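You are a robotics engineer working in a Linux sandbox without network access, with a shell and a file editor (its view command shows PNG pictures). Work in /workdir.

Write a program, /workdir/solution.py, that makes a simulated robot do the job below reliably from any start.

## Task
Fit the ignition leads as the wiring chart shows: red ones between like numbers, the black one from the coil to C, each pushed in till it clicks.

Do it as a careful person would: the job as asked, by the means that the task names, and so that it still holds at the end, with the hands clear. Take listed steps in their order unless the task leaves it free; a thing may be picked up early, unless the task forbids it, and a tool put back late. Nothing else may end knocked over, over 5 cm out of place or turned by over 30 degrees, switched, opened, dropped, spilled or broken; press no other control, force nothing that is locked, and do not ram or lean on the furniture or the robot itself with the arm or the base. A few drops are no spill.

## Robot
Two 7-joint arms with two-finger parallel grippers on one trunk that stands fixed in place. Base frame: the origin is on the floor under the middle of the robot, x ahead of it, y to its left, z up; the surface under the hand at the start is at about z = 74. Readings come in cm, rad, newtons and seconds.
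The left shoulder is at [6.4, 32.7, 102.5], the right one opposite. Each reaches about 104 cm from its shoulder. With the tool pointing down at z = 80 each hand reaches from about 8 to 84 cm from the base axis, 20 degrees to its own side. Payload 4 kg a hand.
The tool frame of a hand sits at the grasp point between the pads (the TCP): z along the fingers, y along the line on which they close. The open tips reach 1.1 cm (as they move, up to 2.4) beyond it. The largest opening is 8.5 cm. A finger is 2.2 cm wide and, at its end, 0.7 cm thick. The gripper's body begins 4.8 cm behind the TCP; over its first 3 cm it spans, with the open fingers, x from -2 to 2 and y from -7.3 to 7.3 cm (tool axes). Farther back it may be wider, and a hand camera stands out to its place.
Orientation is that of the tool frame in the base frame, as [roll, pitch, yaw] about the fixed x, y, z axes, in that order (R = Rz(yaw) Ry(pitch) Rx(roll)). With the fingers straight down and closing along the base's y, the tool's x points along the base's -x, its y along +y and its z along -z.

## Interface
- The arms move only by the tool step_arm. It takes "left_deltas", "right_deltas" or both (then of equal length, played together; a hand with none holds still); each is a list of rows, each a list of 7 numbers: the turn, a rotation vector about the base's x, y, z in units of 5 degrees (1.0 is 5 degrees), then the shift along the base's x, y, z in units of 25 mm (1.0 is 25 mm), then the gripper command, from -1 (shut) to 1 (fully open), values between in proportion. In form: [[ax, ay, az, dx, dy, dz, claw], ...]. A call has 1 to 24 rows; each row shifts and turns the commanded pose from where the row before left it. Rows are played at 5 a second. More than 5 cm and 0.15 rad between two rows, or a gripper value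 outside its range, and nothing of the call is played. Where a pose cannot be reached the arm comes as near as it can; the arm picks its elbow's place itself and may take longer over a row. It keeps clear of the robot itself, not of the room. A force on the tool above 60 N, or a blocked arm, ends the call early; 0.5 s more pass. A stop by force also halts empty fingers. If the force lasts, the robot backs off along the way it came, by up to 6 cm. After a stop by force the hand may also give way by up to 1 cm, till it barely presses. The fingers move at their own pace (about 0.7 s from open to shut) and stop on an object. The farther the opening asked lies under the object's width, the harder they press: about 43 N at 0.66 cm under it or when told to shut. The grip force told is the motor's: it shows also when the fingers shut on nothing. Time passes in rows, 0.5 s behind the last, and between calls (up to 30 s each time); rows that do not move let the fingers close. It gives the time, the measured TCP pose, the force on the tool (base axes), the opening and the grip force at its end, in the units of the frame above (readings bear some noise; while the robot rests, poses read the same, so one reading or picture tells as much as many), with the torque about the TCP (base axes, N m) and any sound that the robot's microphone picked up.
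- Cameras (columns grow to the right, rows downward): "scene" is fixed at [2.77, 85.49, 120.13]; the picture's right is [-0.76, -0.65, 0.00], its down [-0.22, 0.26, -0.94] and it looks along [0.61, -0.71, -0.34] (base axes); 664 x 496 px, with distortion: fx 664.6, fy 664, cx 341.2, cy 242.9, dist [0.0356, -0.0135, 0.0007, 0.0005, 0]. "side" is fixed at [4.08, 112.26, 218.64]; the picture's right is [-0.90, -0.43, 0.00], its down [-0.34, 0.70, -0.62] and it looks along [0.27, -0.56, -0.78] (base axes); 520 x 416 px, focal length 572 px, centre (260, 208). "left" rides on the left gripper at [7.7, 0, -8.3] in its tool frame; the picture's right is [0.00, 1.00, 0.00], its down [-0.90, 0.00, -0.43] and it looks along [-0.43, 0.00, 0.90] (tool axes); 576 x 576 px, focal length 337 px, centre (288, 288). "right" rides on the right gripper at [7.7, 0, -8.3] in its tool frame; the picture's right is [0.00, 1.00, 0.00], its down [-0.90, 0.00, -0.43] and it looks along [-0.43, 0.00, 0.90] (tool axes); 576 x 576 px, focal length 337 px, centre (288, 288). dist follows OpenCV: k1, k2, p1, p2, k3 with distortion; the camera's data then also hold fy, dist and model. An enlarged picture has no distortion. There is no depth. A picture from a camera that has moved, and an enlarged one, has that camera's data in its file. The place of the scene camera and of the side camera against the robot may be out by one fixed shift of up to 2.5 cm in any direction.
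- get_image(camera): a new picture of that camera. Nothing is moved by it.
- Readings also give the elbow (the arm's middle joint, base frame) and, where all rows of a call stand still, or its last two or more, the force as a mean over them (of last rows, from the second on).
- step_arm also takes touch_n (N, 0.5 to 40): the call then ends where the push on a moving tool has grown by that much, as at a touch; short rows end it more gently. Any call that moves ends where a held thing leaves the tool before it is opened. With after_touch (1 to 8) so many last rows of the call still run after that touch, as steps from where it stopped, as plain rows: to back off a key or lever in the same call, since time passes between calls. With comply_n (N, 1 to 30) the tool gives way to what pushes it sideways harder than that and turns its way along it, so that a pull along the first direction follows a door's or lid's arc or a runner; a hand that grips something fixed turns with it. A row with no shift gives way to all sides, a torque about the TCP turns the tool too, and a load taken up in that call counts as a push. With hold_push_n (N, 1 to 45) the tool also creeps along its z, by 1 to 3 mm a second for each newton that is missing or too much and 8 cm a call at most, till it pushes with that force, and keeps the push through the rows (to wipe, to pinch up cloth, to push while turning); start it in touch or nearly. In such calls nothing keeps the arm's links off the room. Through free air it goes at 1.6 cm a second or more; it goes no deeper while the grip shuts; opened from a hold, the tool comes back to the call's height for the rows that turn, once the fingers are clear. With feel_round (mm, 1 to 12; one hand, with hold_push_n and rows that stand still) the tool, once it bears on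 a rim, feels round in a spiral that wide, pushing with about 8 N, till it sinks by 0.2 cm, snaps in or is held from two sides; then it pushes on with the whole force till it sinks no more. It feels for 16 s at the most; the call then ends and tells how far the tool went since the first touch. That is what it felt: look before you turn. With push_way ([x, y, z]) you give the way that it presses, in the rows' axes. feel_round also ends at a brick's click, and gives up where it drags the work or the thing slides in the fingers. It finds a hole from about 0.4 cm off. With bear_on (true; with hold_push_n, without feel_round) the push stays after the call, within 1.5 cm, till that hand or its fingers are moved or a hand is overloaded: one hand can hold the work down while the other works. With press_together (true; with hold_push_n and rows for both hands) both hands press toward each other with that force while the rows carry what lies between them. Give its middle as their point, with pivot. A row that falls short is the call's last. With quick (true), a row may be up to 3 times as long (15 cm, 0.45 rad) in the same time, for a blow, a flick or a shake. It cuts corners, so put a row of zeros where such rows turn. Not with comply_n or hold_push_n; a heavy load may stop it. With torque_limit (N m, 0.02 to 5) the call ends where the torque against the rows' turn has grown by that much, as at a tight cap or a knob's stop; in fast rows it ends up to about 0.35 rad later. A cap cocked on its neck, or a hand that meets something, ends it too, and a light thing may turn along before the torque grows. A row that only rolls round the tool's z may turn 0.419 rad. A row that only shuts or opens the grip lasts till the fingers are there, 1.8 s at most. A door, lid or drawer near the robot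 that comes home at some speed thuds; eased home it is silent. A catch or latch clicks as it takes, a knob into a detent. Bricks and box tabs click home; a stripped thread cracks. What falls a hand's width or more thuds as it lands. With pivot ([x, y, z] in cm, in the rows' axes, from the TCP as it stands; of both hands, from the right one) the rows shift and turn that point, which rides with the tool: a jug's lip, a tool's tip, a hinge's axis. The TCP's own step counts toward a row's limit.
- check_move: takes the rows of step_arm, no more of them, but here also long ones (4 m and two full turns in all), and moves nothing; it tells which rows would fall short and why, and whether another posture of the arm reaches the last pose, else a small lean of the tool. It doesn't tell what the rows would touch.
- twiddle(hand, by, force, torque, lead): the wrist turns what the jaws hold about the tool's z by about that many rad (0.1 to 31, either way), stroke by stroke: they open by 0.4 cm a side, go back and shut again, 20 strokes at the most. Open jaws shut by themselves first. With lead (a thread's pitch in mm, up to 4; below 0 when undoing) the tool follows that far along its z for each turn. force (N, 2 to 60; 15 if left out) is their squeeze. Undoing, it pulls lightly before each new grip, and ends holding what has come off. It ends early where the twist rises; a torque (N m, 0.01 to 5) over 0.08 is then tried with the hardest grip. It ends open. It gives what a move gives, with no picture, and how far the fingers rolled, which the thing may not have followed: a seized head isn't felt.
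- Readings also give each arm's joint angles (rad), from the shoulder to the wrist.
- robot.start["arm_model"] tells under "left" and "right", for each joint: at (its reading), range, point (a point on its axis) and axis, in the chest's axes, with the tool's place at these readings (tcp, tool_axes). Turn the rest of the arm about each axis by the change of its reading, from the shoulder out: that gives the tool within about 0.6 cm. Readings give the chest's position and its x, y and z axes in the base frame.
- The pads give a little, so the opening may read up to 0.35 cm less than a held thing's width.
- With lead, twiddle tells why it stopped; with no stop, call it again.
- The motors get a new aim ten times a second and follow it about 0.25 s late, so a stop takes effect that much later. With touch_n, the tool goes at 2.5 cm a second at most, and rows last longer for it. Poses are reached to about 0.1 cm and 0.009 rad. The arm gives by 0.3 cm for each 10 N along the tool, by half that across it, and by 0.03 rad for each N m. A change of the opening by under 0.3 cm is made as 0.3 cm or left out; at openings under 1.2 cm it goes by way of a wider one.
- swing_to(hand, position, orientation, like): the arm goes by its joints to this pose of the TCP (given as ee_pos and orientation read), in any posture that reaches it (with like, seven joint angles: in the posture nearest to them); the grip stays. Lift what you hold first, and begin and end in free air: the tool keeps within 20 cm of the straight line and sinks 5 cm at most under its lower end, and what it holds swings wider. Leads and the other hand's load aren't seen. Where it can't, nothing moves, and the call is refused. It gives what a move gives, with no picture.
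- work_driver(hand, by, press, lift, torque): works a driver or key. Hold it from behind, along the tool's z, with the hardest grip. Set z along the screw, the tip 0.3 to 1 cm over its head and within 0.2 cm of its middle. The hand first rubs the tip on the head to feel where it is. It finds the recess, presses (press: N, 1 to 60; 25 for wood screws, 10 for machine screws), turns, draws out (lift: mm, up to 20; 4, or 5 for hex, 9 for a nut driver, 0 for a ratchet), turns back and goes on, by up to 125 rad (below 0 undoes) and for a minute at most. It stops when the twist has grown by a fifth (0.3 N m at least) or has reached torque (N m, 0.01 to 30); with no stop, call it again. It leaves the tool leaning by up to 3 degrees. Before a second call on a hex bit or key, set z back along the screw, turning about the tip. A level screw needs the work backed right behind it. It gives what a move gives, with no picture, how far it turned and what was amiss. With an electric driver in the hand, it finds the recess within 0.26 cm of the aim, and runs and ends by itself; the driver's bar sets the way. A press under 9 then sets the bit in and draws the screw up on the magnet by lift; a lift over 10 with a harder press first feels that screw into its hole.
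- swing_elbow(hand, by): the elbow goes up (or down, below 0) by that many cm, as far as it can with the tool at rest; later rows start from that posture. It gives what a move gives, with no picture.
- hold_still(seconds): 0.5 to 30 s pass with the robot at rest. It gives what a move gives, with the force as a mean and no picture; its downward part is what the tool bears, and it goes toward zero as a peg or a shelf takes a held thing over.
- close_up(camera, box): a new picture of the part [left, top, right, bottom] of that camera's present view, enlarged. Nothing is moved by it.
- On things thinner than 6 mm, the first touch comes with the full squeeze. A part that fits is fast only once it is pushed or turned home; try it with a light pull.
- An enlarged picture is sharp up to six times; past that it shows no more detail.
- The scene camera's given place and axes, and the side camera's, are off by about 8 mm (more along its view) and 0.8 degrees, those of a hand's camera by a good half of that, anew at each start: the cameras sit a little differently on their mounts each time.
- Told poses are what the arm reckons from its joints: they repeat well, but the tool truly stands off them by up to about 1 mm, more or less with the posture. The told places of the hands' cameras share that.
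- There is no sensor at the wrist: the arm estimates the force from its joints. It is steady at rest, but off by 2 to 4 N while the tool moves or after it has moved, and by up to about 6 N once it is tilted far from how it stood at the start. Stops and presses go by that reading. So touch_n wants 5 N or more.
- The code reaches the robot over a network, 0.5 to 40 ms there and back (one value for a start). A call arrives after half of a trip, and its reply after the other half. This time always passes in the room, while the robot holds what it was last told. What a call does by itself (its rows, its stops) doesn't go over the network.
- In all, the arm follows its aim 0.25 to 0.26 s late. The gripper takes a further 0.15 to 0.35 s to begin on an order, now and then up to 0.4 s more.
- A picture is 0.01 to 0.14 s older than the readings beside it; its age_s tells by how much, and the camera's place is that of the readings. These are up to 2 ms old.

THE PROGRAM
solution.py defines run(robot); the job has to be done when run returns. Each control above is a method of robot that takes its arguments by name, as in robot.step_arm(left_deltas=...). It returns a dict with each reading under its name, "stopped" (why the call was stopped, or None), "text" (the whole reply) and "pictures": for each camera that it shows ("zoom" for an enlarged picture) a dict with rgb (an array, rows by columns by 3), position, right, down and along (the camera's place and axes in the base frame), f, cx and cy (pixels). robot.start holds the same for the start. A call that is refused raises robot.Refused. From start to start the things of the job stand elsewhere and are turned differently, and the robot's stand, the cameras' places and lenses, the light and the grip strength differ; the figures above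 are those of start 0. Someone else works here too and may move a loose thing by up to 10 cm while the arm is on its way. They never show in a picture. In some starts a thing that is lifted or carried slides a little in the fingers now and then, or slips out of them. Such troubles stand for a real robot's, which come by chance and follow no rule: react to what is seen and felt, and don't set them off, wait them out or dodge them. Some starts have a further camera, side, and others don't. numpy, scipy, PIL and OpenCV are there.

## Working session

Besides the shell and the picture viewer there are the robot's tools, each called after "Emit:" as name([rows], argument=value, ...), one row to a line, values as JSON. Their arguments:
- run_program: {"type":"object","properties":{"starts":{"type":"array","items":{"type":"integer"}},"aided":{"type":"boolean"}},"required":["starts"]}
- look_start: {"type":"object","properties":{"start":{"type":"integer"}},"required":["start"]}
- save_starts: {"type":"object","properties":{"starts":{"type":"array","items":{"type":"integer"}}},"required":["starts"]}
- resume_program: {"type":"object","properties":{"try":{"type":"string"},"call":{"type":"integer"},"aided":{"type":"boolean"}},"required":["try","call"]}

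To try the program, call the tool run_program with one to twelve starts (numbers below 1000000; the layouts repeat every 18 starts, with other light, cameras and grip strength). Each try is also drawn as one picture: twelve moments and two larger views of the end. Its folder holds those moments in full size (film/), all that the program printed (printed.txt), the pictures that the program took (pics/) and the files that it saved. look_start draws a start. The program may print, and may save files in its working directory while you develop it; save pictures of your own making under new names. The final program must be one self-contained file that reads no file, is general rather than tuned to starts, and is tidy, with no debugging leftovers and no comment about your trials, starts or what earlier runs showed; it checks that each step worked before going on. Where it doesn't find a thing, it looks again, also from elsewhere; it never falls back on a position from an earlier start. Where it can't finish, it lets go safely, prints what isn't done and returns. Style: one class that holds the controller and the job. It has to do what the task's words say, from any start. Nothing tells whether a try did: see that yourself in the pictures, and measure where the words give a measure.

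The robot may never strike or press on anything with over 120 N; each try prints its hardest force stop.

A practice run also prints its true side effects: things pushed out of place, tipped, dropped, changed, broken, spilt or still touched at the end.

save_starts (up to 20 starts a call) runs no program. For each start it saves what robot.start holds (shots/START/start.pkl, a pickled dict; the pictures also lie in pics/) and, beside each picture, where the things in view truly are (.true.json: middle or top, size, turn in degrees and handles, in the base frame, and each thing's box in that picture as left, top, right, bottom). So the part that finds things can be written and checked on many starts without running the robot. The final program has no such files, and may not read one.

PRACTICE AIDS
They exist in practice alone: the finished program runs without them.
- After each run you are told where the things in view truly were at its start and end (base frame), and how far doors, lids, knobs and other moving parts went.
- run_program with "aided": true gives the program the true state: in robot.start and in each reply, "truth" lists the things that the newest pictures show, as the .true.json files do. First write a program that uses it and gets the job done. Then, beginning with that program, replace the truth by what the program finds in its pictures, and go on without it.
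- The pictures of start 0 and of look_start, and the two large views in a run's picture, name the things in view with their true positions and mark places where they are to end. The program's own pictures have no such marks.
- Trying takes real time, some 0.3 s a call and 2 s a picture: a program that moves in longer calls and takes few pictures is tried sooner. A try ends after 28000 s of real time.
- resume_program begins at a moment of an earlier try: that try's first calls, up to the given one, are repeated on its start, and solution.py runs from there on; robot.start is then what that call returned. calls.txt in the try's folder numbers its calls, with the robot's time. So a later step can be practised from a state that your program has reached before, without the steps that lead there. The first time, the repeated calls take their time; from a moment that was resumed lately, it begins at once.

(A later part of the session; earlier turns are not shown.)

```bash
cd /workdir && cat mk.sh && cat tail.py && cat lg.sh && wc -l core.py && sed -n 1,330p core.py
```

```text
cd /workdir; cat core.py tail.py > solution.py; python3 -m pyflakes core.py 2>/dev/null; python3 -c "import ast;ast.parse(open('solution.py').read())"


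import pickle,traceback,time,functools
np.set_printoptions(precision=2,suppress=True,linewidth=250)
LOG=open('log.txt','w'); DEV={'n':0,'truth':[]}
def log(*a): print(*a,file=LOG,flush=True)
def pk(v): return dict(v._replace(rgb=np.clip(v.rgb,0,255).astype(np.uint8))._asdict())
def bs(b):
    if b is None: return 'None'
    return f"{'L' if b.shape==LONG else 'S' if b.colour==RED else 'K'}{b.at} y{np.degrees(yaw_of(b.way)):.0f} p{np.degrees(np.arcsin(b.way[2])):.0f}"
def tboots(T):
    out=[]
    for t in T:
        if 'boot' in t['name']:
            u=heading(np.radians(t['yaw']+90),np.radians(t['tilt']-90)); sh=LONG if 'long' in t['name'] else SHORT
            out.append(Boot(sh,RED if 'red' in t['name'] else BLACK,np.array(t['centre'])+u*(sh.body-sh.nose)/2,u))
    return out
def tnear(p):
    T=tboots(DEV['truth']); return min(T,key=lambda t:norm(t.at-p)) if T else None
def nm(s): return s.part[0]+'%d'%abs(round(s.y))
class Spy:
    def __init__(s,r): s.r=r; s.start=r.start; s.Refused=r.Refused
    def __getattr__(s,k):
        def f(**kw):
            o=getattr(s.r,k)(**kw); DEV['n']+=1
            if 'truth' in o and k!='step_arm': DEV['truth']=o['truth']
            if k in('step_arm','swing_to'):
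                x=[l[:90] for l in o['text'].split('\n') if l and not l.startswith(('left_','right_','chest','t:')) and 'joints allow' not in l and 'snap' not in l and 'no touch' not in l and 'stops so far' not in l]
                if x or o['stopped']: log('      !',DEV['n'],o['t'],x or o['stopped'],[(h,o[h+'_ee_pos'],o[h+'_contact_force'],o[h+'_width']) for h in HANDS if h+'_deltas' in kw])
            return o
        return f
_fit=fit_boot
def fit_boot(*a,**k):
    r=_fit(*a,**k); DEV.setdefault('q',[]).append(round(float(r[1]),2)); return r
def qs(): q=DEV.get('q'); DEV['q']=[]; return q
class Dev(LeadFitter):
    def at(s): return f"[{DEV['n']} t{s.state['t']:.0f}]"
    def measure_sockets(s):
        o=s.origin; super().measure_sockets(); log('board',o,s.origin,'%.2f'%np.degrees(yaw_of(s.axes[:,0])),[nm(a)+nm(b) for a,b in s.wiring],[s.mount[h]*[1,1,1,57,57,57] for h in HANDS])
    def loose_boots(s,views):
        s.views=views; s.boots=super().loose_boots(views); return s.boots
    def survey(s,v):
        super().survey(v); T=tboots(DEV['truth'])
        log(s.at(),'survey',v,'boots',len(s.boots),'leads',len(s.leads),'seated',len(s.seated))
        pickle.dump(dict(views=[pk(v) for v in s.views],origin=s.origin,axes=s.axes,seated=[k.y for k in s.seated],truth=DEV['truth']),open(f"s{DEV['n']:04d}.pkl",'wb'))
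        c=s.at_board(-14,-16,-4.6); im=np.hstack([laid_flat(v,v.rgb,c,-s.axes[:,1],-s.axes[:,0],52,.1)[290:750,k*520:k*520+520] for k,v in enumerate(s.views)])
        im=np.clip(im[...,::-1],0,255).astype(np.uint8).copy(); f=lambda P:np.round(((c-P)@s.axes)[:,1::-1]/.1+[520,230]).astype(np.int32)
        for i,l in enumerate(s.leads): cv2.polylines(im,[f(points_of(l))],False,[(255,255,255),(0,255,0),(255,0,0),(0,255,255),(255,255,0)][i],1)
        for p in s.fitted_paths: cv2.polylines(im,[f(p)],False,(255,0,255),1)
        for b in s.boots: cv2.circle(im,tuple(f(b.at[None])[0].tolist()),3,(0,255,0),-1)
        cv2.putText(im,str(DEV['n']),(5,25),0,.8,(0,255,0),2); cv2.imwrite(f"s{DEV['n']:04d}.jpg",im)
    def plan(s):
        P=super().plan(); l,p=P[0]
        log(s.at(),'plan',nm(p[0]),nm(p[1]),bs(l.boots[0]),bs(l.boots[1]),'crowd',np.array([crowding(waist_of(b),b.way,*s.obstacles(l)) for b in l.boots]),'under %.1f'%sum(lies_under(l,o) for o in s.leads if o is not l)); return P
    def tow(s,l,e,a): log('  ',s.at(),'TOW',bs(l.boots[e]),a); return super().tow(l,e,a)
    def pick(s,h,l,e):
        b=l.boots[e]; qs(); r=super().pick(h,l,e); log('  ',s.at(),'pick',h,'OK' if r else 'FAILED',bs(getattr(s,'insp',None)),qs(),'w',s.state[h+'_width'],s.state[h+'_grasp_force'],'z',s.pose(h)[0][2],'true',bs(tnear(b.at))); return r
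    def draw_clear(s,h,c):
        p=s.pose(h)[0]; r=super().draw_clear(h,c); d=norm(s.pose(h)[0]-p)
        if d>.05 or not r: log('  ',s.at(),'DRAW %.1f'%d,r)
        return r
    def straddle(s,h,p,F,o):
        n=DEV['n']; r=super().straddle(h,p,F,o)
        if DEV['n']>n+1: log('  ',s.at(),'SLIDE',DEV['n']-n,r,'crowd %.1f'%crowding(p,F[:,0],*o))
        return r
    def boot_in(s,h,k):
        qs(); b=super().boot_in(h,k); t=tnear(s.plugged(k).at)
        log('  ',s.at(),'seat' if b and s.in_board(b.at)[0]>-.18 else 'seat BAD',nm(k),b and s.in_board(b.at)-[0,k.y,0],qs(),'true',t and s.in_board(t.at)-[0,k.y,0])
        pickle.dump(dict(view=pk(s.lastv),origin=s.origin,axes=s.axes,y=k.y,truth=DEV['truth']),open(f"b{DEV['n']:04d}.pkl",'wb')); return b
    def look_at(s,*a): s.lastv=super().look_at(*a); return s.lastv
    def unhook(s,l):
        n=s.at(); r=super().unhook(l)
        if r: log('  ',n,'! UNHOOK')
        return r
    def unplug(s,l): log('  ',s.at(),'! UNPLUG',nm(l.sockets[1])); return super().unplug(l)
    def advance(s,v):
        try: return super().advance(v)
        except Exception: log(traceback.format_exc()); raise
    def inspect(s,h,b): s.insp=super().inspect(h,b); return s.insp
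    def lay_down(s,h,l,spot): log('  ',s.at(),'LAY',h,s.pose(h)[0],bs(spot)); return super().lay_down(h,l,spot)
    def check_grip(s,h,v):
        qs(); b0=s.held[h]; r=super().check_grip(h,v); p,F=s.pose(h); t=tnear(p)
        log('    ',s.at(),'grip','ok' if r else 'BAD',bs(b0),'->',bs(s.held[h]),qs(),'true',t and bs(t._replace(at=(t.at-p)@F,way=t.way@F))); return r
    def push(s,h,hole,*a):
        s.tr=[]; s.ph=(h,hole,s.held[h]); r=super().push(h,hole,*a); s.ph=None
        log('    ',s.at(),'push','ok' if r else 'MISSED','hole',s.in_board(hole),'maxF %.0f'%max(-x[1][0] for x in s.tr),'end',s.tr[-1][0],s.tr[-1][1],' '.join('%.1f:%.0f'%(x[0][0],-x[1][0]) for x in s.tr)); return r
    ph=None
    def play(s,*a,**k):
        r=super().play(*a,**k)
        if s.ph: h,hole,b=s.ph; p,F=s.pose(h); s.tr.append((p+F@tip_of(b)-hole,s.force(h)))
        return r
def run(robot):
    d=Dev(Spy(robot))
    if 'RES' in globals() and robot.start['t']>5:
        DEV['n']=RES['n']; d.origin=np.array(RES['origin']); d.axes=np.array(RES['axes']); D,H=DISTRIBUTOR,HEAD
        d.wiring=[(D[1],H[0]),(D[2],H[2]),(D[3],H[3]),(D[4],H[1]),(COIL,D[0])]; d.seated={k for k in SOCKETS if k.y in RES['seated']}
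        for h,m in zip(HANDS,RES['mount']):
            d.camera[h]=seen_from(d.view_of(h,d.robot.get_image(camera=h)['pictures'][h]),*d.pose(h)); d.mount[h]=np.array(m)/[1,1,1,57,57,57]
            d.opening[h]=2.7 if d.state[h+'_width']>1.9 else 0
    try: d.run()
    except Exception: log(traceback.format_exc()); print('CRASH')
    log(d.at(),'END seated',len(d.seated),'proven',len(d.proven))
# anomalies of a run: sh lg.sh 012 [maxlines] [width]
for d in /workdir/runs/$1*; do echo "== $(basename $d) $(tail -1 $d/log.txt)"; grep -E 'FAILED|BAD|MISSED|LAY|TOW|DRAW|SLIDE|!|survey [1-9]|Error|line [0-9]|under (0\.[3-9]|[1-9])' $d/log.txt | sed 's/  */ /g; s/; the c[a-z ]*//; s/stopped in row [0-9]* //; s/the force on the tool changed by as much as was asked/touch/; s/ 74.85//g' | cut -c1-${3:-140} | (head -${2:-14}); done
1400 core.py
"""Fits five ignition leads to an engine board, with two arms and their hand cameras.

Lengths are in cm, in the base frame. A hand's frame has x the way a held boot points and z up
along the fingers. The board's frame has its origin in the mouth of the distributor's leftmost
socket, x into the sockets and z up.
"""
from collections import namedtuple
from itertools import combinations, permutations

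import cv2
import numpy as np
from scipy.ndimage import gaussian_filter1d
from scipy.optimize import least_squares, linear_sum_assignment
from scipy.spatial.distance import cdist
from scipy.spatial.transform import Rotation

View = namedtuple("View", "rgb eye axes f centre")
Shape = namedtuple("Shape", "body nose nose_radius hole_radius")
Boot = namedtuple("Boot", "shape colour at way")  # at: where the nose leaves the body
Cable = namedtuple("Cable", "cost path view")
Lead = namedtuple("Lead", "boots sockets path glow")  # sockets: known once one end is in
Socket = namedtuple("Socket", "part shape y")

HANDS = ("left", "right")
OTHER = {"left": "right", "right": "left"}
OUTWARD = {"left": 1, "right": -1}
SHOULDER = {"left": np.array([6.4, 32.7]), "right": np.array([6.4, -32.7])}
TOOL_TO_HAND = np.diag([-1.0, 1.0, -1.0])
WORK_POSTURE = [-0.5, 0.7, -1.1, 1.6, -2.54, -1.4, -0.84]
UP = np.array([0.0, 0.0, 1.0])

SHORT = Shape(3.0, 1.3, 0.4, 0.42)
LONG = Shape(4.6, 2.0, 0.6, 0.64)
BOOT_RADIUS = 0.85
CABLE_RADIUS = 0.33
BLACK, BRASS, RED, WOOD = range(4)
CABLE_LENGTH = {BLACK: 31.7, RED: 38.3}
WOOD_RGB = np.array([170, 130, 92], np.float32)

BENCH = 74.0
SOCKET_HEIGHT = 5.0
BOARD_RIGHT, BOARD_LEFT, BOARD_DEPTH = -43.6, 15.0, 13.0
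COIL = Socket("coil", SHORT, 10.7)
DISTRIBUTOR = [Socket("distributor", SHORT, -3.0 * i) for i in range(5)]
HEAD = [Socket("head", LONG, -20.2 - 6.0 * i) for i in range(4)]
SOCKETS = [COIL] + DISTRIBUTOR + HEAD
LABELS = {"distributor": (1.6, 2.13, 1.86), "head": (0.7, 2.5, 1.94)}  # behind, above, size

GRIP_BEHIND = {SHORT: 1.5, LONG: 1.9}  # the grasp point, from the boot's front shoulder
GRIP_ABOVE = 1.8  # and from its axis
HOVER = 1.8  # this far over a grasp, the fingers pass over a lying boot
FULL_OPENING = 8.5
PICK_OPENING = 2.7
RELEASE_OPENING = 2.05
HANDS_APART = 17.5
CARRY_HEIGHT = 7.0  # of the grasp point over the sockets
HARDEST_PUSH = 52.0


# ---------------------------------------------------------------- geometry

def norm(v):
    return np.linalg.norm(v, axis=-1)


def unit(v):
    return v / np.maximum(norm(v), 1e-9)[..., None]


def ramp(x, zero, one):
    return np.clip((x - zero) / (one - zero), 0, 1)


def soften(residual):
    """Residuals whose squares grow only slowly for outliers."""
    return np.sign(residual) * np.sqrt(np.log1p(residual ** 2))


def heading(yaw, pitch=0.0):
    yaw, pitch = np.broadcast_arrays(yaw, pitch)
    return np.stack([np.cos(yaw) * np.cos(pitch), np.sin(yaw) * np.cos(pitch), np.sin(pitch)], -1)


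def yaw_of(way):
    return np.arctan2(way[1], way[0])


def frame_along(way):
    side = unit(np.cross(UP, way))
    return np.stack([way, side, np.cross(way, side)], -1)


def circle(count):
    return heading(np.arange(count) * 2 * np.pi / count)


def grid(*axes):
    return np.stack(np.meshgrid(*axes, indexing="ij"), -1).reshape(-1, len(axes)).astype(float)


def tail_of(boot):
    return boot.at - boot.shape.body * boot.way


def tip_of(boot):
    return boot.at + boot.shape.nose * boot.way


def waist_of(boot):
    """Where the boot is held."""
    return boot.at - GRIP_BEHIND[boot.shape] * boot.way


def spine_of(boot):
    return np.linspace(tail_of(boot), tip_of(boot), 9)


def placed(boot, points):
    return boot.at + points @ frame_along(boot.way).T


# ---------------------------------------------------------------- pictures

def project(view, points):
    local = (points - view.eye) @ view.axes
    return local[..., :2] / np.maximum(local[..., 2:], 1e-3) * view.f + view.centre


def on_level(view, pixels, z):
    """Where the rays through these pixels meet the level plane at height z."""
    rays = np.c_[(pixels - view.centre) / view.f, np.ones(len(pixels))] @ view.axes.T
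    return view.eye + rays * (z - view.eye[2]) / np.minimum(rays[:, 2:], -1e-3)


def sample(image, pixels, outside=0.0):
    """The image's values at an array of pixel positions."""
    flat = np.clip(pixels, -9, 9999).reshape(-1, 2).astype(np.float32)
    sheet = np.resize(flat, (len(flat) // 1024 + 1, 1024, 2))
    values = cv2.remap(image, sheet, None, cv2.INTER_LINEAR, borderValue=(outside,) * 4)
    channels = image.shape[2:]
    return values.reshape((-1,) + channels)[:len(flat)].reshape(pixels.shape[:-1] + channels)


def laid_flat(view, image, centre, across, down, half_size, step):
    """The image resampled on a square of the plane through centre."""
    ticks = np.arange(-round(half_size / step), round(half_size / step) + 1) * step
    points = centre + ticks[:, None, None] * down + ticks[None, :, None] * across
    return sample(image, project(view, points))


def remounted(view, error):
    """The view with its camera shifted and turned in its own axes."""
    return view._replace(eye=view.eye + view.axes @ error[:3],
                         axes=view.axes @ Rotation.from_rotvec(error[3:]).as_matrix())


def seen_from(view, origin, frame):
    return view._replace(eye=(view.eye - origin) @ frame, axes=frame.T @ view.axes)


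def edge_offsets(image, pixels, normals, reach):
    """The distance along each normal to the strongest step in colour, and that step's size."""
    ticks = np.arange(-reach - 3, reach + 3.01, 0.5)
    profiles = sample(image, pixels[:, None] + ticks[:, None] * normals[:, None], np.nan)
    slope = gaussian_filter1d(np.atleast_3d(profiles), 2, axis=1, order=1, mode="nearest")
    slope = np.nan_to_num(norm(slope))
    peak = np.argmax(slope[:, 6:-6] * (1 - 0.3 * (ticks[6:-6] / reach) ** 2), 1) + 6
    before, top, after = (slope[np.arange(len(peak)), peak + i] for i in (-1, 0, 1))
    fine = (before - after) / np.minimum(before - 2 * top + after, -1e-9)
    return ticks[peak] + 0.25 * np.clip(fine, -1, 1), top


def materials(view):
    """For black rubber, brass, red cable and wood, a map of how much each pixel looks like it."""
    r, g, b = cv2.split(cv2.GaussianBlur(view.rgb, (0, 0), 0.8) + 1)
    warmth = ramp((r - b) / (r + b), 0.09, 0.2)
    light = np.median(np.append(r[warmth == 1][::50], WOOD_RGB[0]))
    return ((1 - warmth) * ramp(r / light, 0.85, 0.65) * ramp(g / r, 1.3, 1.1),
            ramp((g - b) / (g + b), 0.22, 0.32),
            ramp((r - g) / (r + g), 0.22, 0.46),
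            warmth)


def mount_error(view):
    """A hand camera's error on its mount, from a view of the open pads in the tool's frame."""
    points, tangents = [], []
    for side in (-1, 1):
        for start, end, count in (([-1.1, 0, -2.35], [-1.1, 0, 0.5], 16), ([-0.6, 0, 1.1], [0.6, 0, 1.1], 10)):
            edge = (np.linspace(start, end, count) + [0, 4.265, 0]) * [1, side, 1]
            points.append(edge)
            tangents.append(np.gradient(project(view, edge), axis=0))
    points = np.concatenate(points)
    normals = unit(np.concatenate(tangents))[:, ::-1] * [1, -1]

    across = np.arange(-1.3, 1.31, 0.06)
    shifts = grid(across, across, np.arange(-1.8, 1.81, 0.15))
    pixels = project(view, points - (shifts @ view.axes.T)[:, None])
    shade = cv2.GaussianBlur(np.log(view.rgb[..., 0] + 40), (0, 0), 0.75)
    contrast = abs(sample(shade, pixels + 1.5 * normals) - sample(shade, pixels - 1.5 * normals))
    error = np.r_[shifts[np.argmax(np.minimum(contrast, 0.3).mean(1))], 0, 0, 0]

    for reach in (4, 2, 2):
        pixels = project(remounted(view, error), points)
        offsets, strength = edge_offsets(view.rgb, pixels, normals, reach)

        def residuals(guess):
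            moved = np.sum((project(remounted(view, guess), points) - pixels) * normals, 1)
            return np.r_[soften((moved - offsets) * ramp(strength, 0, 4) / 0.4), guess[3:] / 0.004]

        error = least_squares(residuals, error, x_scale=[1, 1, 1, 0.02, 0.02, 0.02]).x
    return error


# ---------------------------------------------------------------- the board

def green_points(view):
    """The points of the green board that this view shows."""
    r, g, b = cv2.split(cv2.GaussianBlur(view.rgb, (0, 0), 1))
    green = ((g > 1.3 * r + 5) & (g > 0.95 * b)).astype(np.uint8)
    rows, columns = np.nonzero(cv2.morphologyEx(green, cv2.MORPH_OPEN, np.ones((3, 3))))
    return on_level(view, np.c_[columns, rows], BENCH + 0.8)


def find_hole(view, near, side, radius, reach):
    """The middle of a dark round mouth within reach (across, up) of near, and how clear it is."""
    step = 0.025
    shade = np.log(view.rgb[..., 1:].mean(2) + 15)
    flat = cv2.GaussianBlur(laid_flat(view, shade, near, side, UP, max(reach) + radius + 0.3, step), (0, 0), 1)
    middle = len(flat) // 2
    ring = circle(24)[:, :2]
    centres = middle + grid(*(np.arange(-limit, limit, 0.04) for limit in reach))[:, None] / step
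    rise = (sample(flat, centres + ring * (radius + 0.06) / step)
            - sample(flat, centres + ring * (radius - 0.1) / step))
    scores = np.clip(rise, -0.5, 0.3).mean(1) / 0.3
    centre = centres[np.argmax(scores), 0]
    offsets, _ = edge_offsets(flat, centre + ring * radius / step, ring, 4)
    fine = least_squares(lambda x: ring @ x[:2] + x[2] - offsets, np.zeros(3), loss="soft_l1").x
    across, up = (centre + fine[:2] - middle) * step
    return near + across * side + up * UP, scores.max()


def label_of(view, hole, axes, part):
    """The label above a socket, upright, with a margin round it."""
    behind, above, size = LABELS[part]
    return laid_flat(view, view.rgb[..., 1], hole + axes @ [behind, 0, above], -axes[:, 1], -UP, 0.65 * size, size / 40)


def label_match(one, other):
    return cv2.matchTemplate(one, other[9:-9, 12:-12], cv2.TM_CCOEFF_NORMED).max()


# ---------------------------------------------------------------- boots

def likeness(view, maps, shape, at, way):
    """How well boots at these places match the picture (up to 1), and their cables' colours."""
    side = unit(np.cross(way, view.eye - at))

    def share(material, along, across):
        t, s = grid(along, across).T[..., None]
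        return sample(maps[material], project(view, at[:, None] + t * way[:, None] + s * side[:, None])).mean(1)

    barrel = np.linspace(0.6 - shape.body, -0.2, 5)
    behind = -shape.body - np.array([0.6, 1.0, 1.5])
    width = [-0.55, 0, 0.55]
    body = share(BLACK, barrel, width) + np.minimum(0.35, 0.8 * share(RED, barrel, width))
    spill = (share(BLACK, barrel, [-1.2, 1.2]) + share(BLACK, behind + 0.3, [-0.85, 0.85])
             + share(BLACK, [shape.nose - 0.5, shape.nose], [-0.9, 0.9])
             + share(BLACK, [shape.nose + 0.8], [-0.3, 0.3])) / 4
    red = share(RED, behind, [0])
    if shape == SHORT:
        nose, black = share(BRASS, [0.8, 1.1], [-0.15, 0.15]), share(BLACK, behind, [0])
    else:
        nose, black = share(BLACK, [0.7, 1.2, 1.7], [-0.3, 0.3]), 0
    score = (body * (1 - spill)) ** 2 * (0.25 + 0.75 * nose) * (0.15 + 0.85 * np.maximum(red, black))
    return score, np.where(red >= black, RED, BLACK)


def distinct(found):
    """Of scored boots that overlap, only the best; best first."""
    found = sorted(found, key=lambda item: -item[0])
    middles = np.array([(tail_of(boot) + tip_of(boot)) / 2 for _, boot in found])
    free = np.ones(len(found), bool)
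    kept = []
    for i, (score, boot) in enumerate(found):
        if free[i]:
            kept.append((score, boot))
            free &= cdist(middles, spine_of(boot)[1:-1]).min(1) > 1.4
    return kept


def spot_boots(view, level, allowed):
    """Scored boots that the view shows at about this height, at places that allowed accepts."""
    maps = materials(view)
    dark = (maps[BLACK] > 0.5).astype(np.uint8)
    rows, columns = np.nonzero(dark)
    points = on_level(view, np.c_[columns, rows], level)
    scale = (points - view.eye) @ view.axes[:, 2] / view.f
    solid = (maps[BLACK] + maps[RED] > 0.3).astype(np.uint8)
    thickness = cv2.distanceTransform(cv2.morphologyEx(solid, cv2.MORPH_CLOSE, np.ones((3, 3))), cv2.DIST_L2, 3)
    points = points[(thickness[rows, columns] * scale > 0.55) & allowed(points)]
    points = np.unique(np.round(points / 0.2), axis=0) * 0.2
    points[:, 2] = level
    points = points[sample(maps[WOOD], project(view, points[:, None] + 2.5 * circle(12))).mean(1) > 0.5]

    ways = np.tile(circle(48), (len(points), 1))
    points = np.repeat(points, 48, 0)
    found = []
    for shape in (SHORT, LONG):
        at = points + 0.4 * shape.body * ways
        scores, colours = likeness(view, maps, shape, at, ways)
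        found += [(scores[i], Boot(shape, colours[i], at[i], ways[i])) for i in np.nonzero(scores > 0.15)[0]]
    return distinct(found)


def outline(view, boot):
    """Points of the boot's outline in its own frame, and the outline's normals in the picture."""
    body, nose, nose_radius, _ = boot.shape
    ring = circle(48)[:, :2]
    spacing = 0.1 * view.f / norm(boot.at - view.eye)
    parts = []
    for sections in ([(-body, 0.5), (0.8 - body, BOOT_RADIUS), (0, BOOT_RADIUS)],
                     [(0, nose_radius), (nose - 0.12, nose_radius), (nose, nose_radius - 0.1)],
                     [(-body - 2, CABLE_RADIUS), (-body, CABLE_RADIUS)]):
        solid = np.concatenate([np.c_[np.full(len(ring), t), radius * ring] for t, radius in sections])
        pixels = project(view, placed(boot, solid)).astype(np.float32)
        hull = cv2.convexHull(pixels, returnPoints=False)[:, 0]
        hull = np.r_[hull, hull[0]]
        sides = np.diff(pixels[hull], axis=0)
        run_up = np.r_[0, np.cumsum(norm(sides))]
        ticks = np.arange(0, run_up[-1] - 0.1, spacing)
```

```bash
cd /workdir && sed -n 330,760p core.py
```

```text
        ticks = np.arange(0, run_up[-1] - 0.1, spacing)
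        points = np.stack([np.interp(ticks, run_up, values) for values in solid[hull].T], 1)
        normals = unit(sides[np.searchsorted(run_up, ticks, "right") - 1])[:, ::-1] * [1, -1]
        parts.append((pixels[hull], points, normals))

    shown = []
    for own, points, _ in parts[:2]:
        shown += [all(cv2.pointPolygonTest(hull, tuple(pixel), True) < -1 for hull, _, _ in parts if hull is not own)
                  for pixel in project(view, placed(boot, points))]
    from_behind = (view.eye - tail_of(boot)) @ boot.way < 0
    shown += list((parts[2][1][:, 0] > -body - 0.3) & from_behind & (boot.colour == RED))
    return tuple(np.concatenate([part[i] for part in parts])[shown] for i in (1, 2))


def fit_boot(views, boot, slack, visible=None):
    """The boot moved till its outline lies on the views' edges, and the share of it that does.

    slack is how far its x, y, z, yaw and pitch are likely to be out.
    """
    first = np.r_[boot.at, yaw_of(boot.way), np.arcsin(boot.way[2])]
    shades = [np.log(view.rgb + 30) for view in views]

    def posed(pose):
        return boot._replace(at=pose[:3], way=heading(pose[3], pose[4]))

    def misses(pose):
        return np.concatenate([np.sum((project(view, placed(posed(pose), points)) - targets) * normals, 1) / scale
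                               for view, points, normals, targets, scale in edges])

    pose = first
    for reach in (0.3, 0.15, 0.07):
        edges, weights = [], []
        for view, shade in zip(views, shades):
            points, normals = outline(view, posed(pose))
            if visible:
                keep = visible(placed(posed(pose), points))
                points, normals = points[keep], normals[keep]
            scale = view.f / norm(boot.at - view.eye)
            pixels = project(view, placed(posed(pose), points))
            offsets, strength = edge_offsets(shade, pixels, normals, int(np.clip(reach * scale, 2, 10)))
            edges.append((view, points, normals, pixels + offsets[:, None] * normals, np.sqrt(scale / 60)))
            weights.append(ramp(strength, 0, 0.04))
        weights = np.concatenate(weights)
        pose = least_squares(lambda x: np.r_[soften(misses(x)) * weights / 2, (x - first) / slack], pose).x
    return posed(pose), np.mean(weights * (abs(misses(pose)) < 2))


# ---------------------------------------------------------------- cables

def cable_map(view, colour):
    """A map that is about 1 along the middle of cables of this colour."""
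    material = materials(view)[colour]
    scale = view.f / (view.eye[2] - BENCH)
    if colour == BLACK:
        ridge = cv2.GaussianBlur(material, (0, 0), 0.12 * scale)
        return ridge * ramp(cv2.blur(material, (int(4 * scale),) * 2), 1.6, 0.5)
    glow = cv2.GaussianBlur(material * (view.rgb[..., 0] - view.rgb[..., 1]), (0, 0), 0.06 * scale)
    return glow / np.maximum(cv2.dilate(glow, np.ones((int(2 * scale),) * 2)), 70)


def trace(view, boot, ends, slack):
    """The likeliest cables from boot to each of ends and, last, to a boot that is none of these.

    slack is how far a cable's length may seem to be out.
    """
    beam, turns = 900, np.radians(np.arange(-33, 34, 3.0))
    support, rubber, length = cable_map(view, boot.colour), materials(view)[BLACK], CABLE_LENGTH[boot.colour]
    tails = on_level(view, project(view, np.array([tail_of(each) for each in [boot] + ends])), BENCH + CABLE_RADIUS)
    paths = tails[0] + np.linspace(-0.4, 0.4, 5)[:, None, None] * frame_along(boot.way)[:, 1]
    yaw, bend, cost = np.full(5, yaw_of(-boot.way)), np.zeros(5), np.zeros(5)
    best = [Cable(99.0, None, view)] * len(tails)
    for step in range(1, int(length) + 8):
        yaw = yaw[:, None] + turns
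        ahead = paths[:, -1, None] + heading(yaw)
        seen = sum(sample(support, project(view, ahead - back * heading(yaw)), 0.6) for back in (0, 0.5)) / 2
        cost = (cost[:, None] + 3 * (1 - seen) ** 2 + 1.5 * turns ** 2 + 3 * (turns - bend[:, None]) ** 2).ravel()
        yaw, ahead = yaw.ravel(), ahead.reshape(-1, 3)
        order = np.argsort(cost)[:4 * beam]
        cells = np.round(np.c_[ahead[order, :2] / 0.2, yaw[order] / 0.09]) @ [1e6, 1e3, 1]
        keep = order[np.sort(np.unique(cells, return_index=True)[1])[:beam]]
        paths = np.concatenate([paths[keep // len(turns)], ahead[keep, None]], 1)
        yaw, bend, cost = yaw[keep], turns[keep % len(turns)], cost[keep]

        gaps = cdist(tails, paths[:, -1])
        endings = [2 * gap ** 2 + 12 * (1 - heading(yaw) @ end.way) for end, gap in zip(ends, gaps[1:])]
        endings.append(8 - 8 * sample(rubber, project(view, paths[:, -1] + heading(yaw))) + 12 * (gaps.min(0) < 2))
        for i, ending in enumerate(endings):
            total = cost + ending + ((step - length) / slack) ** 2
            if total.min() < best[i].cost:
                best[i] = Cable(total.min(), smooth(paths[np.argmin(total)]), view)
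    return best


def follow(views, boot, ends, slack=2.5):
    """The best that trace finds in any of the views."""
    traced = [trace(view, boot, ends, slack) for view in views]
    return [min(cables, key=lambda cable: cable.cost) for cables in zip(*traced)]


def lead_along(cable, boots, sockets):
    colours = sample(cable.view.rgb, project(cable.view, cable.path))
    return Lead(boots, sockets, cable.path, colours[:, 0] - colours[:, 1])


def smooth(path):
    """The path with about five points to the cm."""
    ticks = np.linspace(0, len(path) - 1, 5 * len(path))
    dense = np.stack([np.interp(ticks, np.arange(len(path)), values) for values in path.T], 1)
    return gaussian_filter1d(dense, 2, axis=0, mode="nearest")


def points_of(lead):
    return np.concatenate([spine_of(lead.boots[0])[::-1], lead.path, spine_of(lead.boots[1])])


def strain(one, other):
    """How far two boots lie from where the ends of one resting lead would."""
    apart = (tail_of(one) - tail_of(other)) @ frame_along(unit(one.way + other.way + 1e-6))
    return 3 * np.log1p((norm(apart - [0, 11.2, 0]) / 1.5) ** 2 + (norm(one.way - other.way) / 0.2) ** 2)


def shading(lead, point):
    """The cable's least brightness near the point, against its usual one there.

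    A cable is shaded where another crosses over it. Where that can't be seen, the result lies
    between the two cases.
    """
    distance = norm(lead.path - point)
    if lead.boots[0].colour != RED or distance.min() > 0.9:
        return 0.85
    return lead.glow[distance < 2.5].min() / max(np.percentile(lead.glow[distance < 4], 70), 1)


def crossings(lead, other):
    """The points where two leads cross, each with how clearly the other lies on top (0 to 1)."""
    points = points_of(lead)
    gaps = cdist(points[:, :2], points_of(other)[:, :2]).min(1)
    while lead is not other and gaps.min() < 0.3:
        point = points[np.argmin(gaps)]
        yield point, ramp(shading(other, point) - shading(lead, point), -0.05, 0.2)
        gaps[norm(points - point) < 4] = np.inf


def lies_under(lead, other):
    return sum(under for _, under in crossings(lead, other))


def clearance(points, others):
    """The least distance between two sets of points, seen from above."""
    return cdist(points[:, :2], others[:, :2]).min(initial=99)


def nearness(centre, way, points, along, across):
    """1 if any of the points is over a box round the centre, falling to 0 at 1 cm outside it."""
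    offsets = abs((points - centre) @ frame_along(heading(yaw_of(way)))[:, :2]) - [along, across]
    return ramp(offsets.max(1).min(initial=9), 1.0, 0)


def crowding(centre, way, cables, fixtures):
    """How much points of cables and of taller, fixed things are in the way of a grasp: 1 and 2 at most."""
    return nearness(centre, way, cables, 1.3, 1.9) + 2 * nearness(centre, way, fixtures, 1.2, 4.6)


class LeadFitter:
    """The robot's controller and the job."""

    def __init__(self, robot):
        self.robot = robot
        self.state = robot.start
        self.opening = dict.fromkeys(HANDS, FULL_OPENING)
        self.held = {}  # for each hand that holds a boot, that boot in the hand's frame
        self.wary = set()  # the hands that have reached down among fitted cables
        self.clicked = False
        self.mount = {hand: np.zeros(6) for hand in HANDS}
        self.tint = {hand: np.ones(3, np.float32) for hand in HANDS}
        self.camera = {}
        self.origin, self.axes = None, np.eye(3)
        self.wiring = []
        self.seated = set()  # the sockets in which a boot has clicked
        self.proven = set()  # those in which it was seen to be home at the end
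        self.leads = []
        self.fitted_paths = []
        self.stray = None  # a lead that is plugged into the wrong socket of the head
        self.unplugged = set()
        self.misses = []  # the places where a boot could not be taken
        self.cleared = 0  # how many boots were moved aside for the lead that comes next

    # ------------------------------------------------------------ arms

    def pose(self, hand):
        turn = Rotation.from_euler("xyz", self.state[hand + "_orientation"]).as_matrix()
        return np.array(self.state[hand + "_ee_pos"]), turn @ TOOL_TO_HAND

    def force(self, hand):
        return np.array(self.state[hand + "_contact_force"])

    def reaches(self, hand, point, margin=0.0):
        return 24.5 + margin < norm(point[:2] - SHOULDER[hand]) < 70.5 - margin

    def row(self, hand, shift=(0, 0, 0), turn=(0, 0, 0)):
        return np.r_[np.degrees(turn) / 5, np.divide(shift, 2.5), 2 * self.opening[hand] / FULL_OPENING - 1].tolist()

    def rows(self, goals, stride):
        """The rows that take the hands straight to their goals, at most stride cm at a time."""
        ways = {}
        for hand, (position, frame) in goals.items():
            here, turned = self.pose(hand)
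            ways[hand] = position - here, Rotation.from_matrix(frame @ turned.T).as_rotvec()
        count = 1 + int(max(max(norm(shift) / stride, norm(turn) / 0.12) for shift, turn in ways.values()))
        return {hand: [self.row(hand, shift / count, turn / count)] * count for hand, (shift, turn) in ways.items()}

    def play(self, rows, **options):
        """Plays the rows, and notes clicks and boots that have left the fingers."""
        for first in range(0, max(map(len, rows.values())), 24):
            deltas = {hand + "_deltas": own[first:first + 24] for hand, own in rows.items()}
            self.state = self.robot.step_arm(**deltas, **options)
            sounds = [line for line in self.state["text"].splitlines() if line.startswith("heard")]
            self.clicked |= any("snap" in line or "click" in line for line in sounds)
            self.held = {hand: boot for hand, boot in self.held.items() if self.state[hand + "_width"] > 0.3}
            if self.state["stopped"] or "out of reach" in self.state["text"]:
                break

    def move_both(self, goals, stride=3.5, **options):
        """Moves the hands to their goals; tells whether they got there."""
        held = len(self.held)
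        for _ in range(1 if options else 2):
            self.play(self.rows(goals, stride), **options)
            if all(norm(self.pose(hand)[0] - position) < 0.5 and abs(self.pose(hand)[1] - frame).max() < 0.06
                   for hand, (position, frame) in goals.items()):
                return True
            if len(self.held) < held or max(norm(self.force(hand)) for hand in goals) > 20:
                break
        return False

    def move(self, hand, position, frame=None, stride=3.5, **options):
        return self.move_both({hand: (position, self.pose(hand)[1] if frame is None else frame)}, stride, **options)

    def rise(self, hands, height, stride=3.5):
        """Raises those of the hands that are lower than this height over the sockets."""
        goals = {}
        for hand in hands:
            position, frame = self.pose(hand)
            if position[2] < self.origin[2] + height - 0.5:
                goals[hand] = np.r_[position[:2], self.origin[2] + height], frame
        return not goals or self.move_both(goals, stride)

    def set_opening(self, hand, width):
        self.opening[hand] = width
        self.play({hand: [self.row(hand)] * 3})

    def make_room(self, hand, point):
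        """Takes the other hand out of the way of this one's work at the point."""
        other = OTHER[hand]
        position, frame = self.pose(other)
        missing = (HANDS_APART if other in self.held else 25) - (position[1] - point[1]) * OUTWARD[other]
        if missing > 0.5:
            self.rise([other], CARRY_HEIGHT if other in self.held else 14)
            position = self.pose(other)[0] + [0, missing * OUTWARD[other], 0]
            self.move(other, position, frame if other in self.held else self.axes)

    # ------------------------------------------------------------ cameras

    def view_of(self, hand, picture):
        axes = Rotation.from_matrix(np.stack([picture[key] for key in ("right", "down", "along")], 1)).as_matrix()
        view = View(picture["rgb"] * self.tint[hand], np.array(picture["position"]), axes, picture["f"],
                    np.array([picture["cx"], picture["cy"]]) - 0.5)
        return remounted(view, self.mount[hand])

    def look(self, hand, box):
        return self.view_of(hand, self.robot.close_up(camera=hand, box=box)["pictures"]["zoom"])

    def look_wide(self, hand):
        """The camera's whole view, at twice its usual detail."""
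        tiles = [[self.look(hand, [u, v, u + 288, v + 288]) for u in (0, 288)] for v in (0, 288)]
        return tiles[0][0]._replace(rgb=np.vstack([np.hstack([tile.rgb for tile in row]) for row in tiles]))

    def look_at(self, hand, point, radius):
        """An enlarged view of what lies within radius of the point."""
        position, frame = self.pose(hand)
        camera, point = remounted(self.camera[hand], self.mount[hand]), (point - position) @ frame
        size = int(np.clip(2 * radius * camera.f / ((point - camera.eye) @ camera.axes[:, 2]), 64, 576))
        left, top = np.clip(project(camera, point) - size / 2, 0, 576 - size).astype(int).tolist()
        return self.look(hand, [left, top, left + size, top + size])

    def balanced(self, hand, view):
        """Sets the camera's colours by the bench's wood, and gives the view in them."""
        bench = self.origin + grid(np.arange(-26, -2), np.arange(-55, 25), [-SOCKET_HEIGHT]) @ self.axes.T
        gain = WOOD_RGB / np.nanmedian(sample(view.rgb, project(view, bench), np.nan), 0)
        self.tint[hand] = self.tint[hand] * gain
        return view._replace(rgb=view.rgb * gain)

    # ------------------------------------------------------------ finding the board

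    def at_board(self, x, y, z=0.0):
        return self.origin + self.axes @ [x, y, z]

    def in_board(self, points):
        return (points - self.origin) @ self.axes

    def rest_level(self):
        """The height of the axis of a boot that lies on the bench."""
        return self.origin[2] - SOCKET_HEIGHT + BOOT_RADIUS

    def find_board(self):
        """Takes up the working posture, calibrates the hand cameras and finds the board roughly."""
        for hand in HANDS:
            self.state = self.robot.swing_to(hand=hand, position=[42, 32 * OUTWARD[hand], BENCH + 36],
                                             orientation=[np.pi, 0, np.pi], like=WORK_POSTURE)
        pictures = {hand: [] for hand in HANDS}
        for places in (((42, 32), (54, 16), (48, 24)), ((58, 36), (36, 14))):
            for x, y in places:
                self.move_both({hand: (np.array([x, y * OUTWARD[hand], BENCH + 36]), np.eye(3)) for hand in HANDS})
                for hand in HANDS:
                    pictures[hand].append(self.robot.get_image(camera=hand)["pictures"][hand])
            for hand in HANDS:
                self.mount[hand] = np.zeros(6)
                views = [self.view_of(hand, picture) for picture in pictures[hand]]
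                blend = views[-1]._replace(rgb=np.mean([view.rgb for view in views], 0))
                self.camera[hand] = seen_from(blend, *self.pose(hand))
                self.mount[hand] = mount_error(seen_from(self.camera[hand], np.zeros(3), TOOL_TO_HAND))
            green = np.concatenate([green_points(self.view_of(hand, picture))
                                    for hand in HANDS for picture in pictures[hand]])
            if len(green) > 500:
                self.axes = min((frame_along(heading(yaw)) for yaw in np.radians(np.arange(-40, 40.1, 0.5))),
                                key=lambda axes: np.ptp(np.percentile(green @ axes[:, 0], [0.3, 99.7])))
                low, high = np.percentile(green @ self.axes, [0.3, 99.7], axis=0)
                by_right, by_left = low[1] - BOARD_RIGHT, high[1] - BOARD_LEFT
                if abs(by_right - by_left) < 3:
                    self.origin = self.axes @ [low[0], (by_right + by_left) / 2, BENCH + SOCKET_HEIGHT]
                    return
        raise RuntimeError("the engine board was not found")

    def measure_sockets(self):
        """Places the board exactly from its sockets' mouths, and reads their labels."""
        sights, labels = [], {}
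        for count, (back, height) in enumerate(((12, 28), (5.5, 14), (8.5, 20)), 1):
            groups = {"left": DISTRIBUTOR, "right": HEAD}
            middles = {hand: np.mean([socket.y for socket in group]) for hand, group in groups.items()}
            self.move_both({hand: (self.at_board(-back, y, height), self.axes) for hand, y in middles.items()})
            for hand, group in groups.items():
                view = self.look_at(hand, self.at_board(0, middles[hand]), 4 + group[0].y - middles[hand])
                for socket in group:
                    hole, clarity = find_hole(view, self.at_board(0, socket.y), self.axes[:, 1],
                                              socket.shape.hole_radius, (1.3, 2.2))
                    if clarity > 0.7:
                        sights.append((hand, self.pose(hand), socket, unit(hole - view.eye) @ view.axes))
                        labels[socket] = label_of(view, hole, self.axes, socket.part)
            if count > 1 and len(labels) == len(DISTRIBUTOR + HEAD) and self.read_labels(labels):
                self.fit_board(sights)
                return
        raise RuntimeError("the sockets and their labels could not be made out")

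    def fit_board(self, sights):
        """Fits the board's pose to the rays to its sockets, with each camera's turn about the pads."""
        pivot = np.array([1.1, 0, -1.1])
        cameras = {hand: remounted(self.camera[hand], self.mount[hand]) for hand in HANDS}

        def turned(guess):
            turns = dict(zip(HANDS, Rotation.from_rotvec(guess[4:].reshape(2, 3)).as_matrix()))
            return {hand: (pivot + turn @ (cameras[hand].eye - pivot), turn @ cameras[hand].axes)
                    for hand, turn in turns.items()}

        def residuals(guess):
            mounts, side = turned(guess), heading(guess[3] + np.pi / 2)
            misses = [unit((guess[:3] + socket.y * side - position) @ frame - mounts[hand][0]) @ mounts[hand][1] - ray
                      for hand, (position, frame), socket, ray in sights]
            return np.r_[soften(np.ravel(misses) / 0.003), guess[4:] / 0.006,
                         3 * soften((guess[2] - BENCH - SOCKET_HEIGHT) / 0.1)]

        best = least_squares(residuals, np.r_[self.origin, yaw_of(self.axes[:, 0]), np.zeros(6)],
                             x_scale=[1] * 3 + [0.03] * 7).x
        self.origin, self.axes = best[:3], frame_along(heading(best[3]))
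        for hand, (eye, axes) in turned(best).items():
            told = self.camera[hand]
            self.mount[hand] = np.r_[(eye - told.eye) @ told.axes, Rotation.from_matrix(told.axes.T @ axes).as_rotvec()]

    def read_labels(self, labels):
        """Pairs the sockets with like labels; the distributor's odd one is C. Tells if that is clear."""
        match = np.array([[label_match(labels[tower], labels[plug]) for plug in HEAD] for tower in DISTRIBUTOR])
        towers, plugs = linear_sum_assignment(-match)
        if match[towers, plugs].min() < 0.7:
            return False
        self.wiring = [(DISTRIBUTOR[i], HEAD[j]) for i, j in zip(towers, plugs)]
        self.wiring += [(COIL, tower) for i, tower in enumerate(DISTRIBUTOR) if i not in towers]
        return True

    # ------------------------------------------------------------ finding the leads

    def colour_for(self, socket):
        return BLACK if any(COIL in pair and socket in pair for pair in self.wiring) else RED

    def plugged(self, socket):
        """A boot as it sits in the socket."""
        return Boot(socket.shape, self.colour_for(socket), self.at_board(0, socket.y), self.axes[:, 0])

    def plug_points(self, sockets):
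        """Points along what stands out of these sockets when their boots are in."""
        boots = [self.plugged(socket) for socket in sockets]
        return np.reshape([np.linspace(tail_of(boot), boot.at, 8) for boot in boots], (-1, 3))

    def loop_between(self, pair):
        """About where a lead runs once it is in these sockets."""
        start, end = (tail_of(self.plugged(socket)) for socket in pair)
        angle = np.linspace(0, np.pi, 120)[:, None]
        loops = [(start + end) / 2 + (start - end) / 2 * np.cos(angle) * (1 + 0.15 * np.sin(angle) ** 2)
                 - depth * np.sin(angle) * self.axes[:, 0] for depth in np.arange(6, 20, 0.25)]
        length = CABLE_LENGTH[self.colour_for(pair[0])]
        return min(loops, key=lambda loop: abs(norm(np.diff(loop, axis=0)).sum() + 1 - length))

    def survey(self, vantage):
        """Looks over the bench: which boots are still seated, and where the unfinished leads lie."""
        back, side, spread = ((17, -16, 17), (12, -4, 22), (23, -28, 20), (20, -8, 13), (10, -30, 14))[vantage % 5]
        for hand in list(self.wary):
            self.let_go(hand, PICK_OPENING)
        self.rise(HANDS, 13)
        self.opening = dict.fromkeys(HANDS, PICK_OPENING)
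        goals = {hand: self.at_board(-back, side + spread * OUTWARD[hand], 34) for hand in HANDS}
        self.move_both({hand: (np.maximum(goal, [32, -np.inf, 0]), self.axes) for hand, goal in goals.items()}, 4.5)
        views = [self.balanced(hand, self.look_wide(hand)) for hand in HANDS]
        rubber = [materials(view)[BLACK] for view in views]
        self.seated = {socket for socket in self.seated
                       if any(sample(dark, project(view, self.plug_points([socket])[1:5])).mean() > 0.4
                              for view, dark in zip(views, rubber))}
        boots = self.loose_boots(views)
        self.leads = [lead for colour in (BLACK, RED) for lead in self.pair_up(views, boots, colour)]
        if vantage >= 2:
            self.add_hidden(views, boots)
        self.follow_fitted(views, boots)

    def loose_boots(self, views):
        """The boots that lie on the bench, the clearest first."""
```

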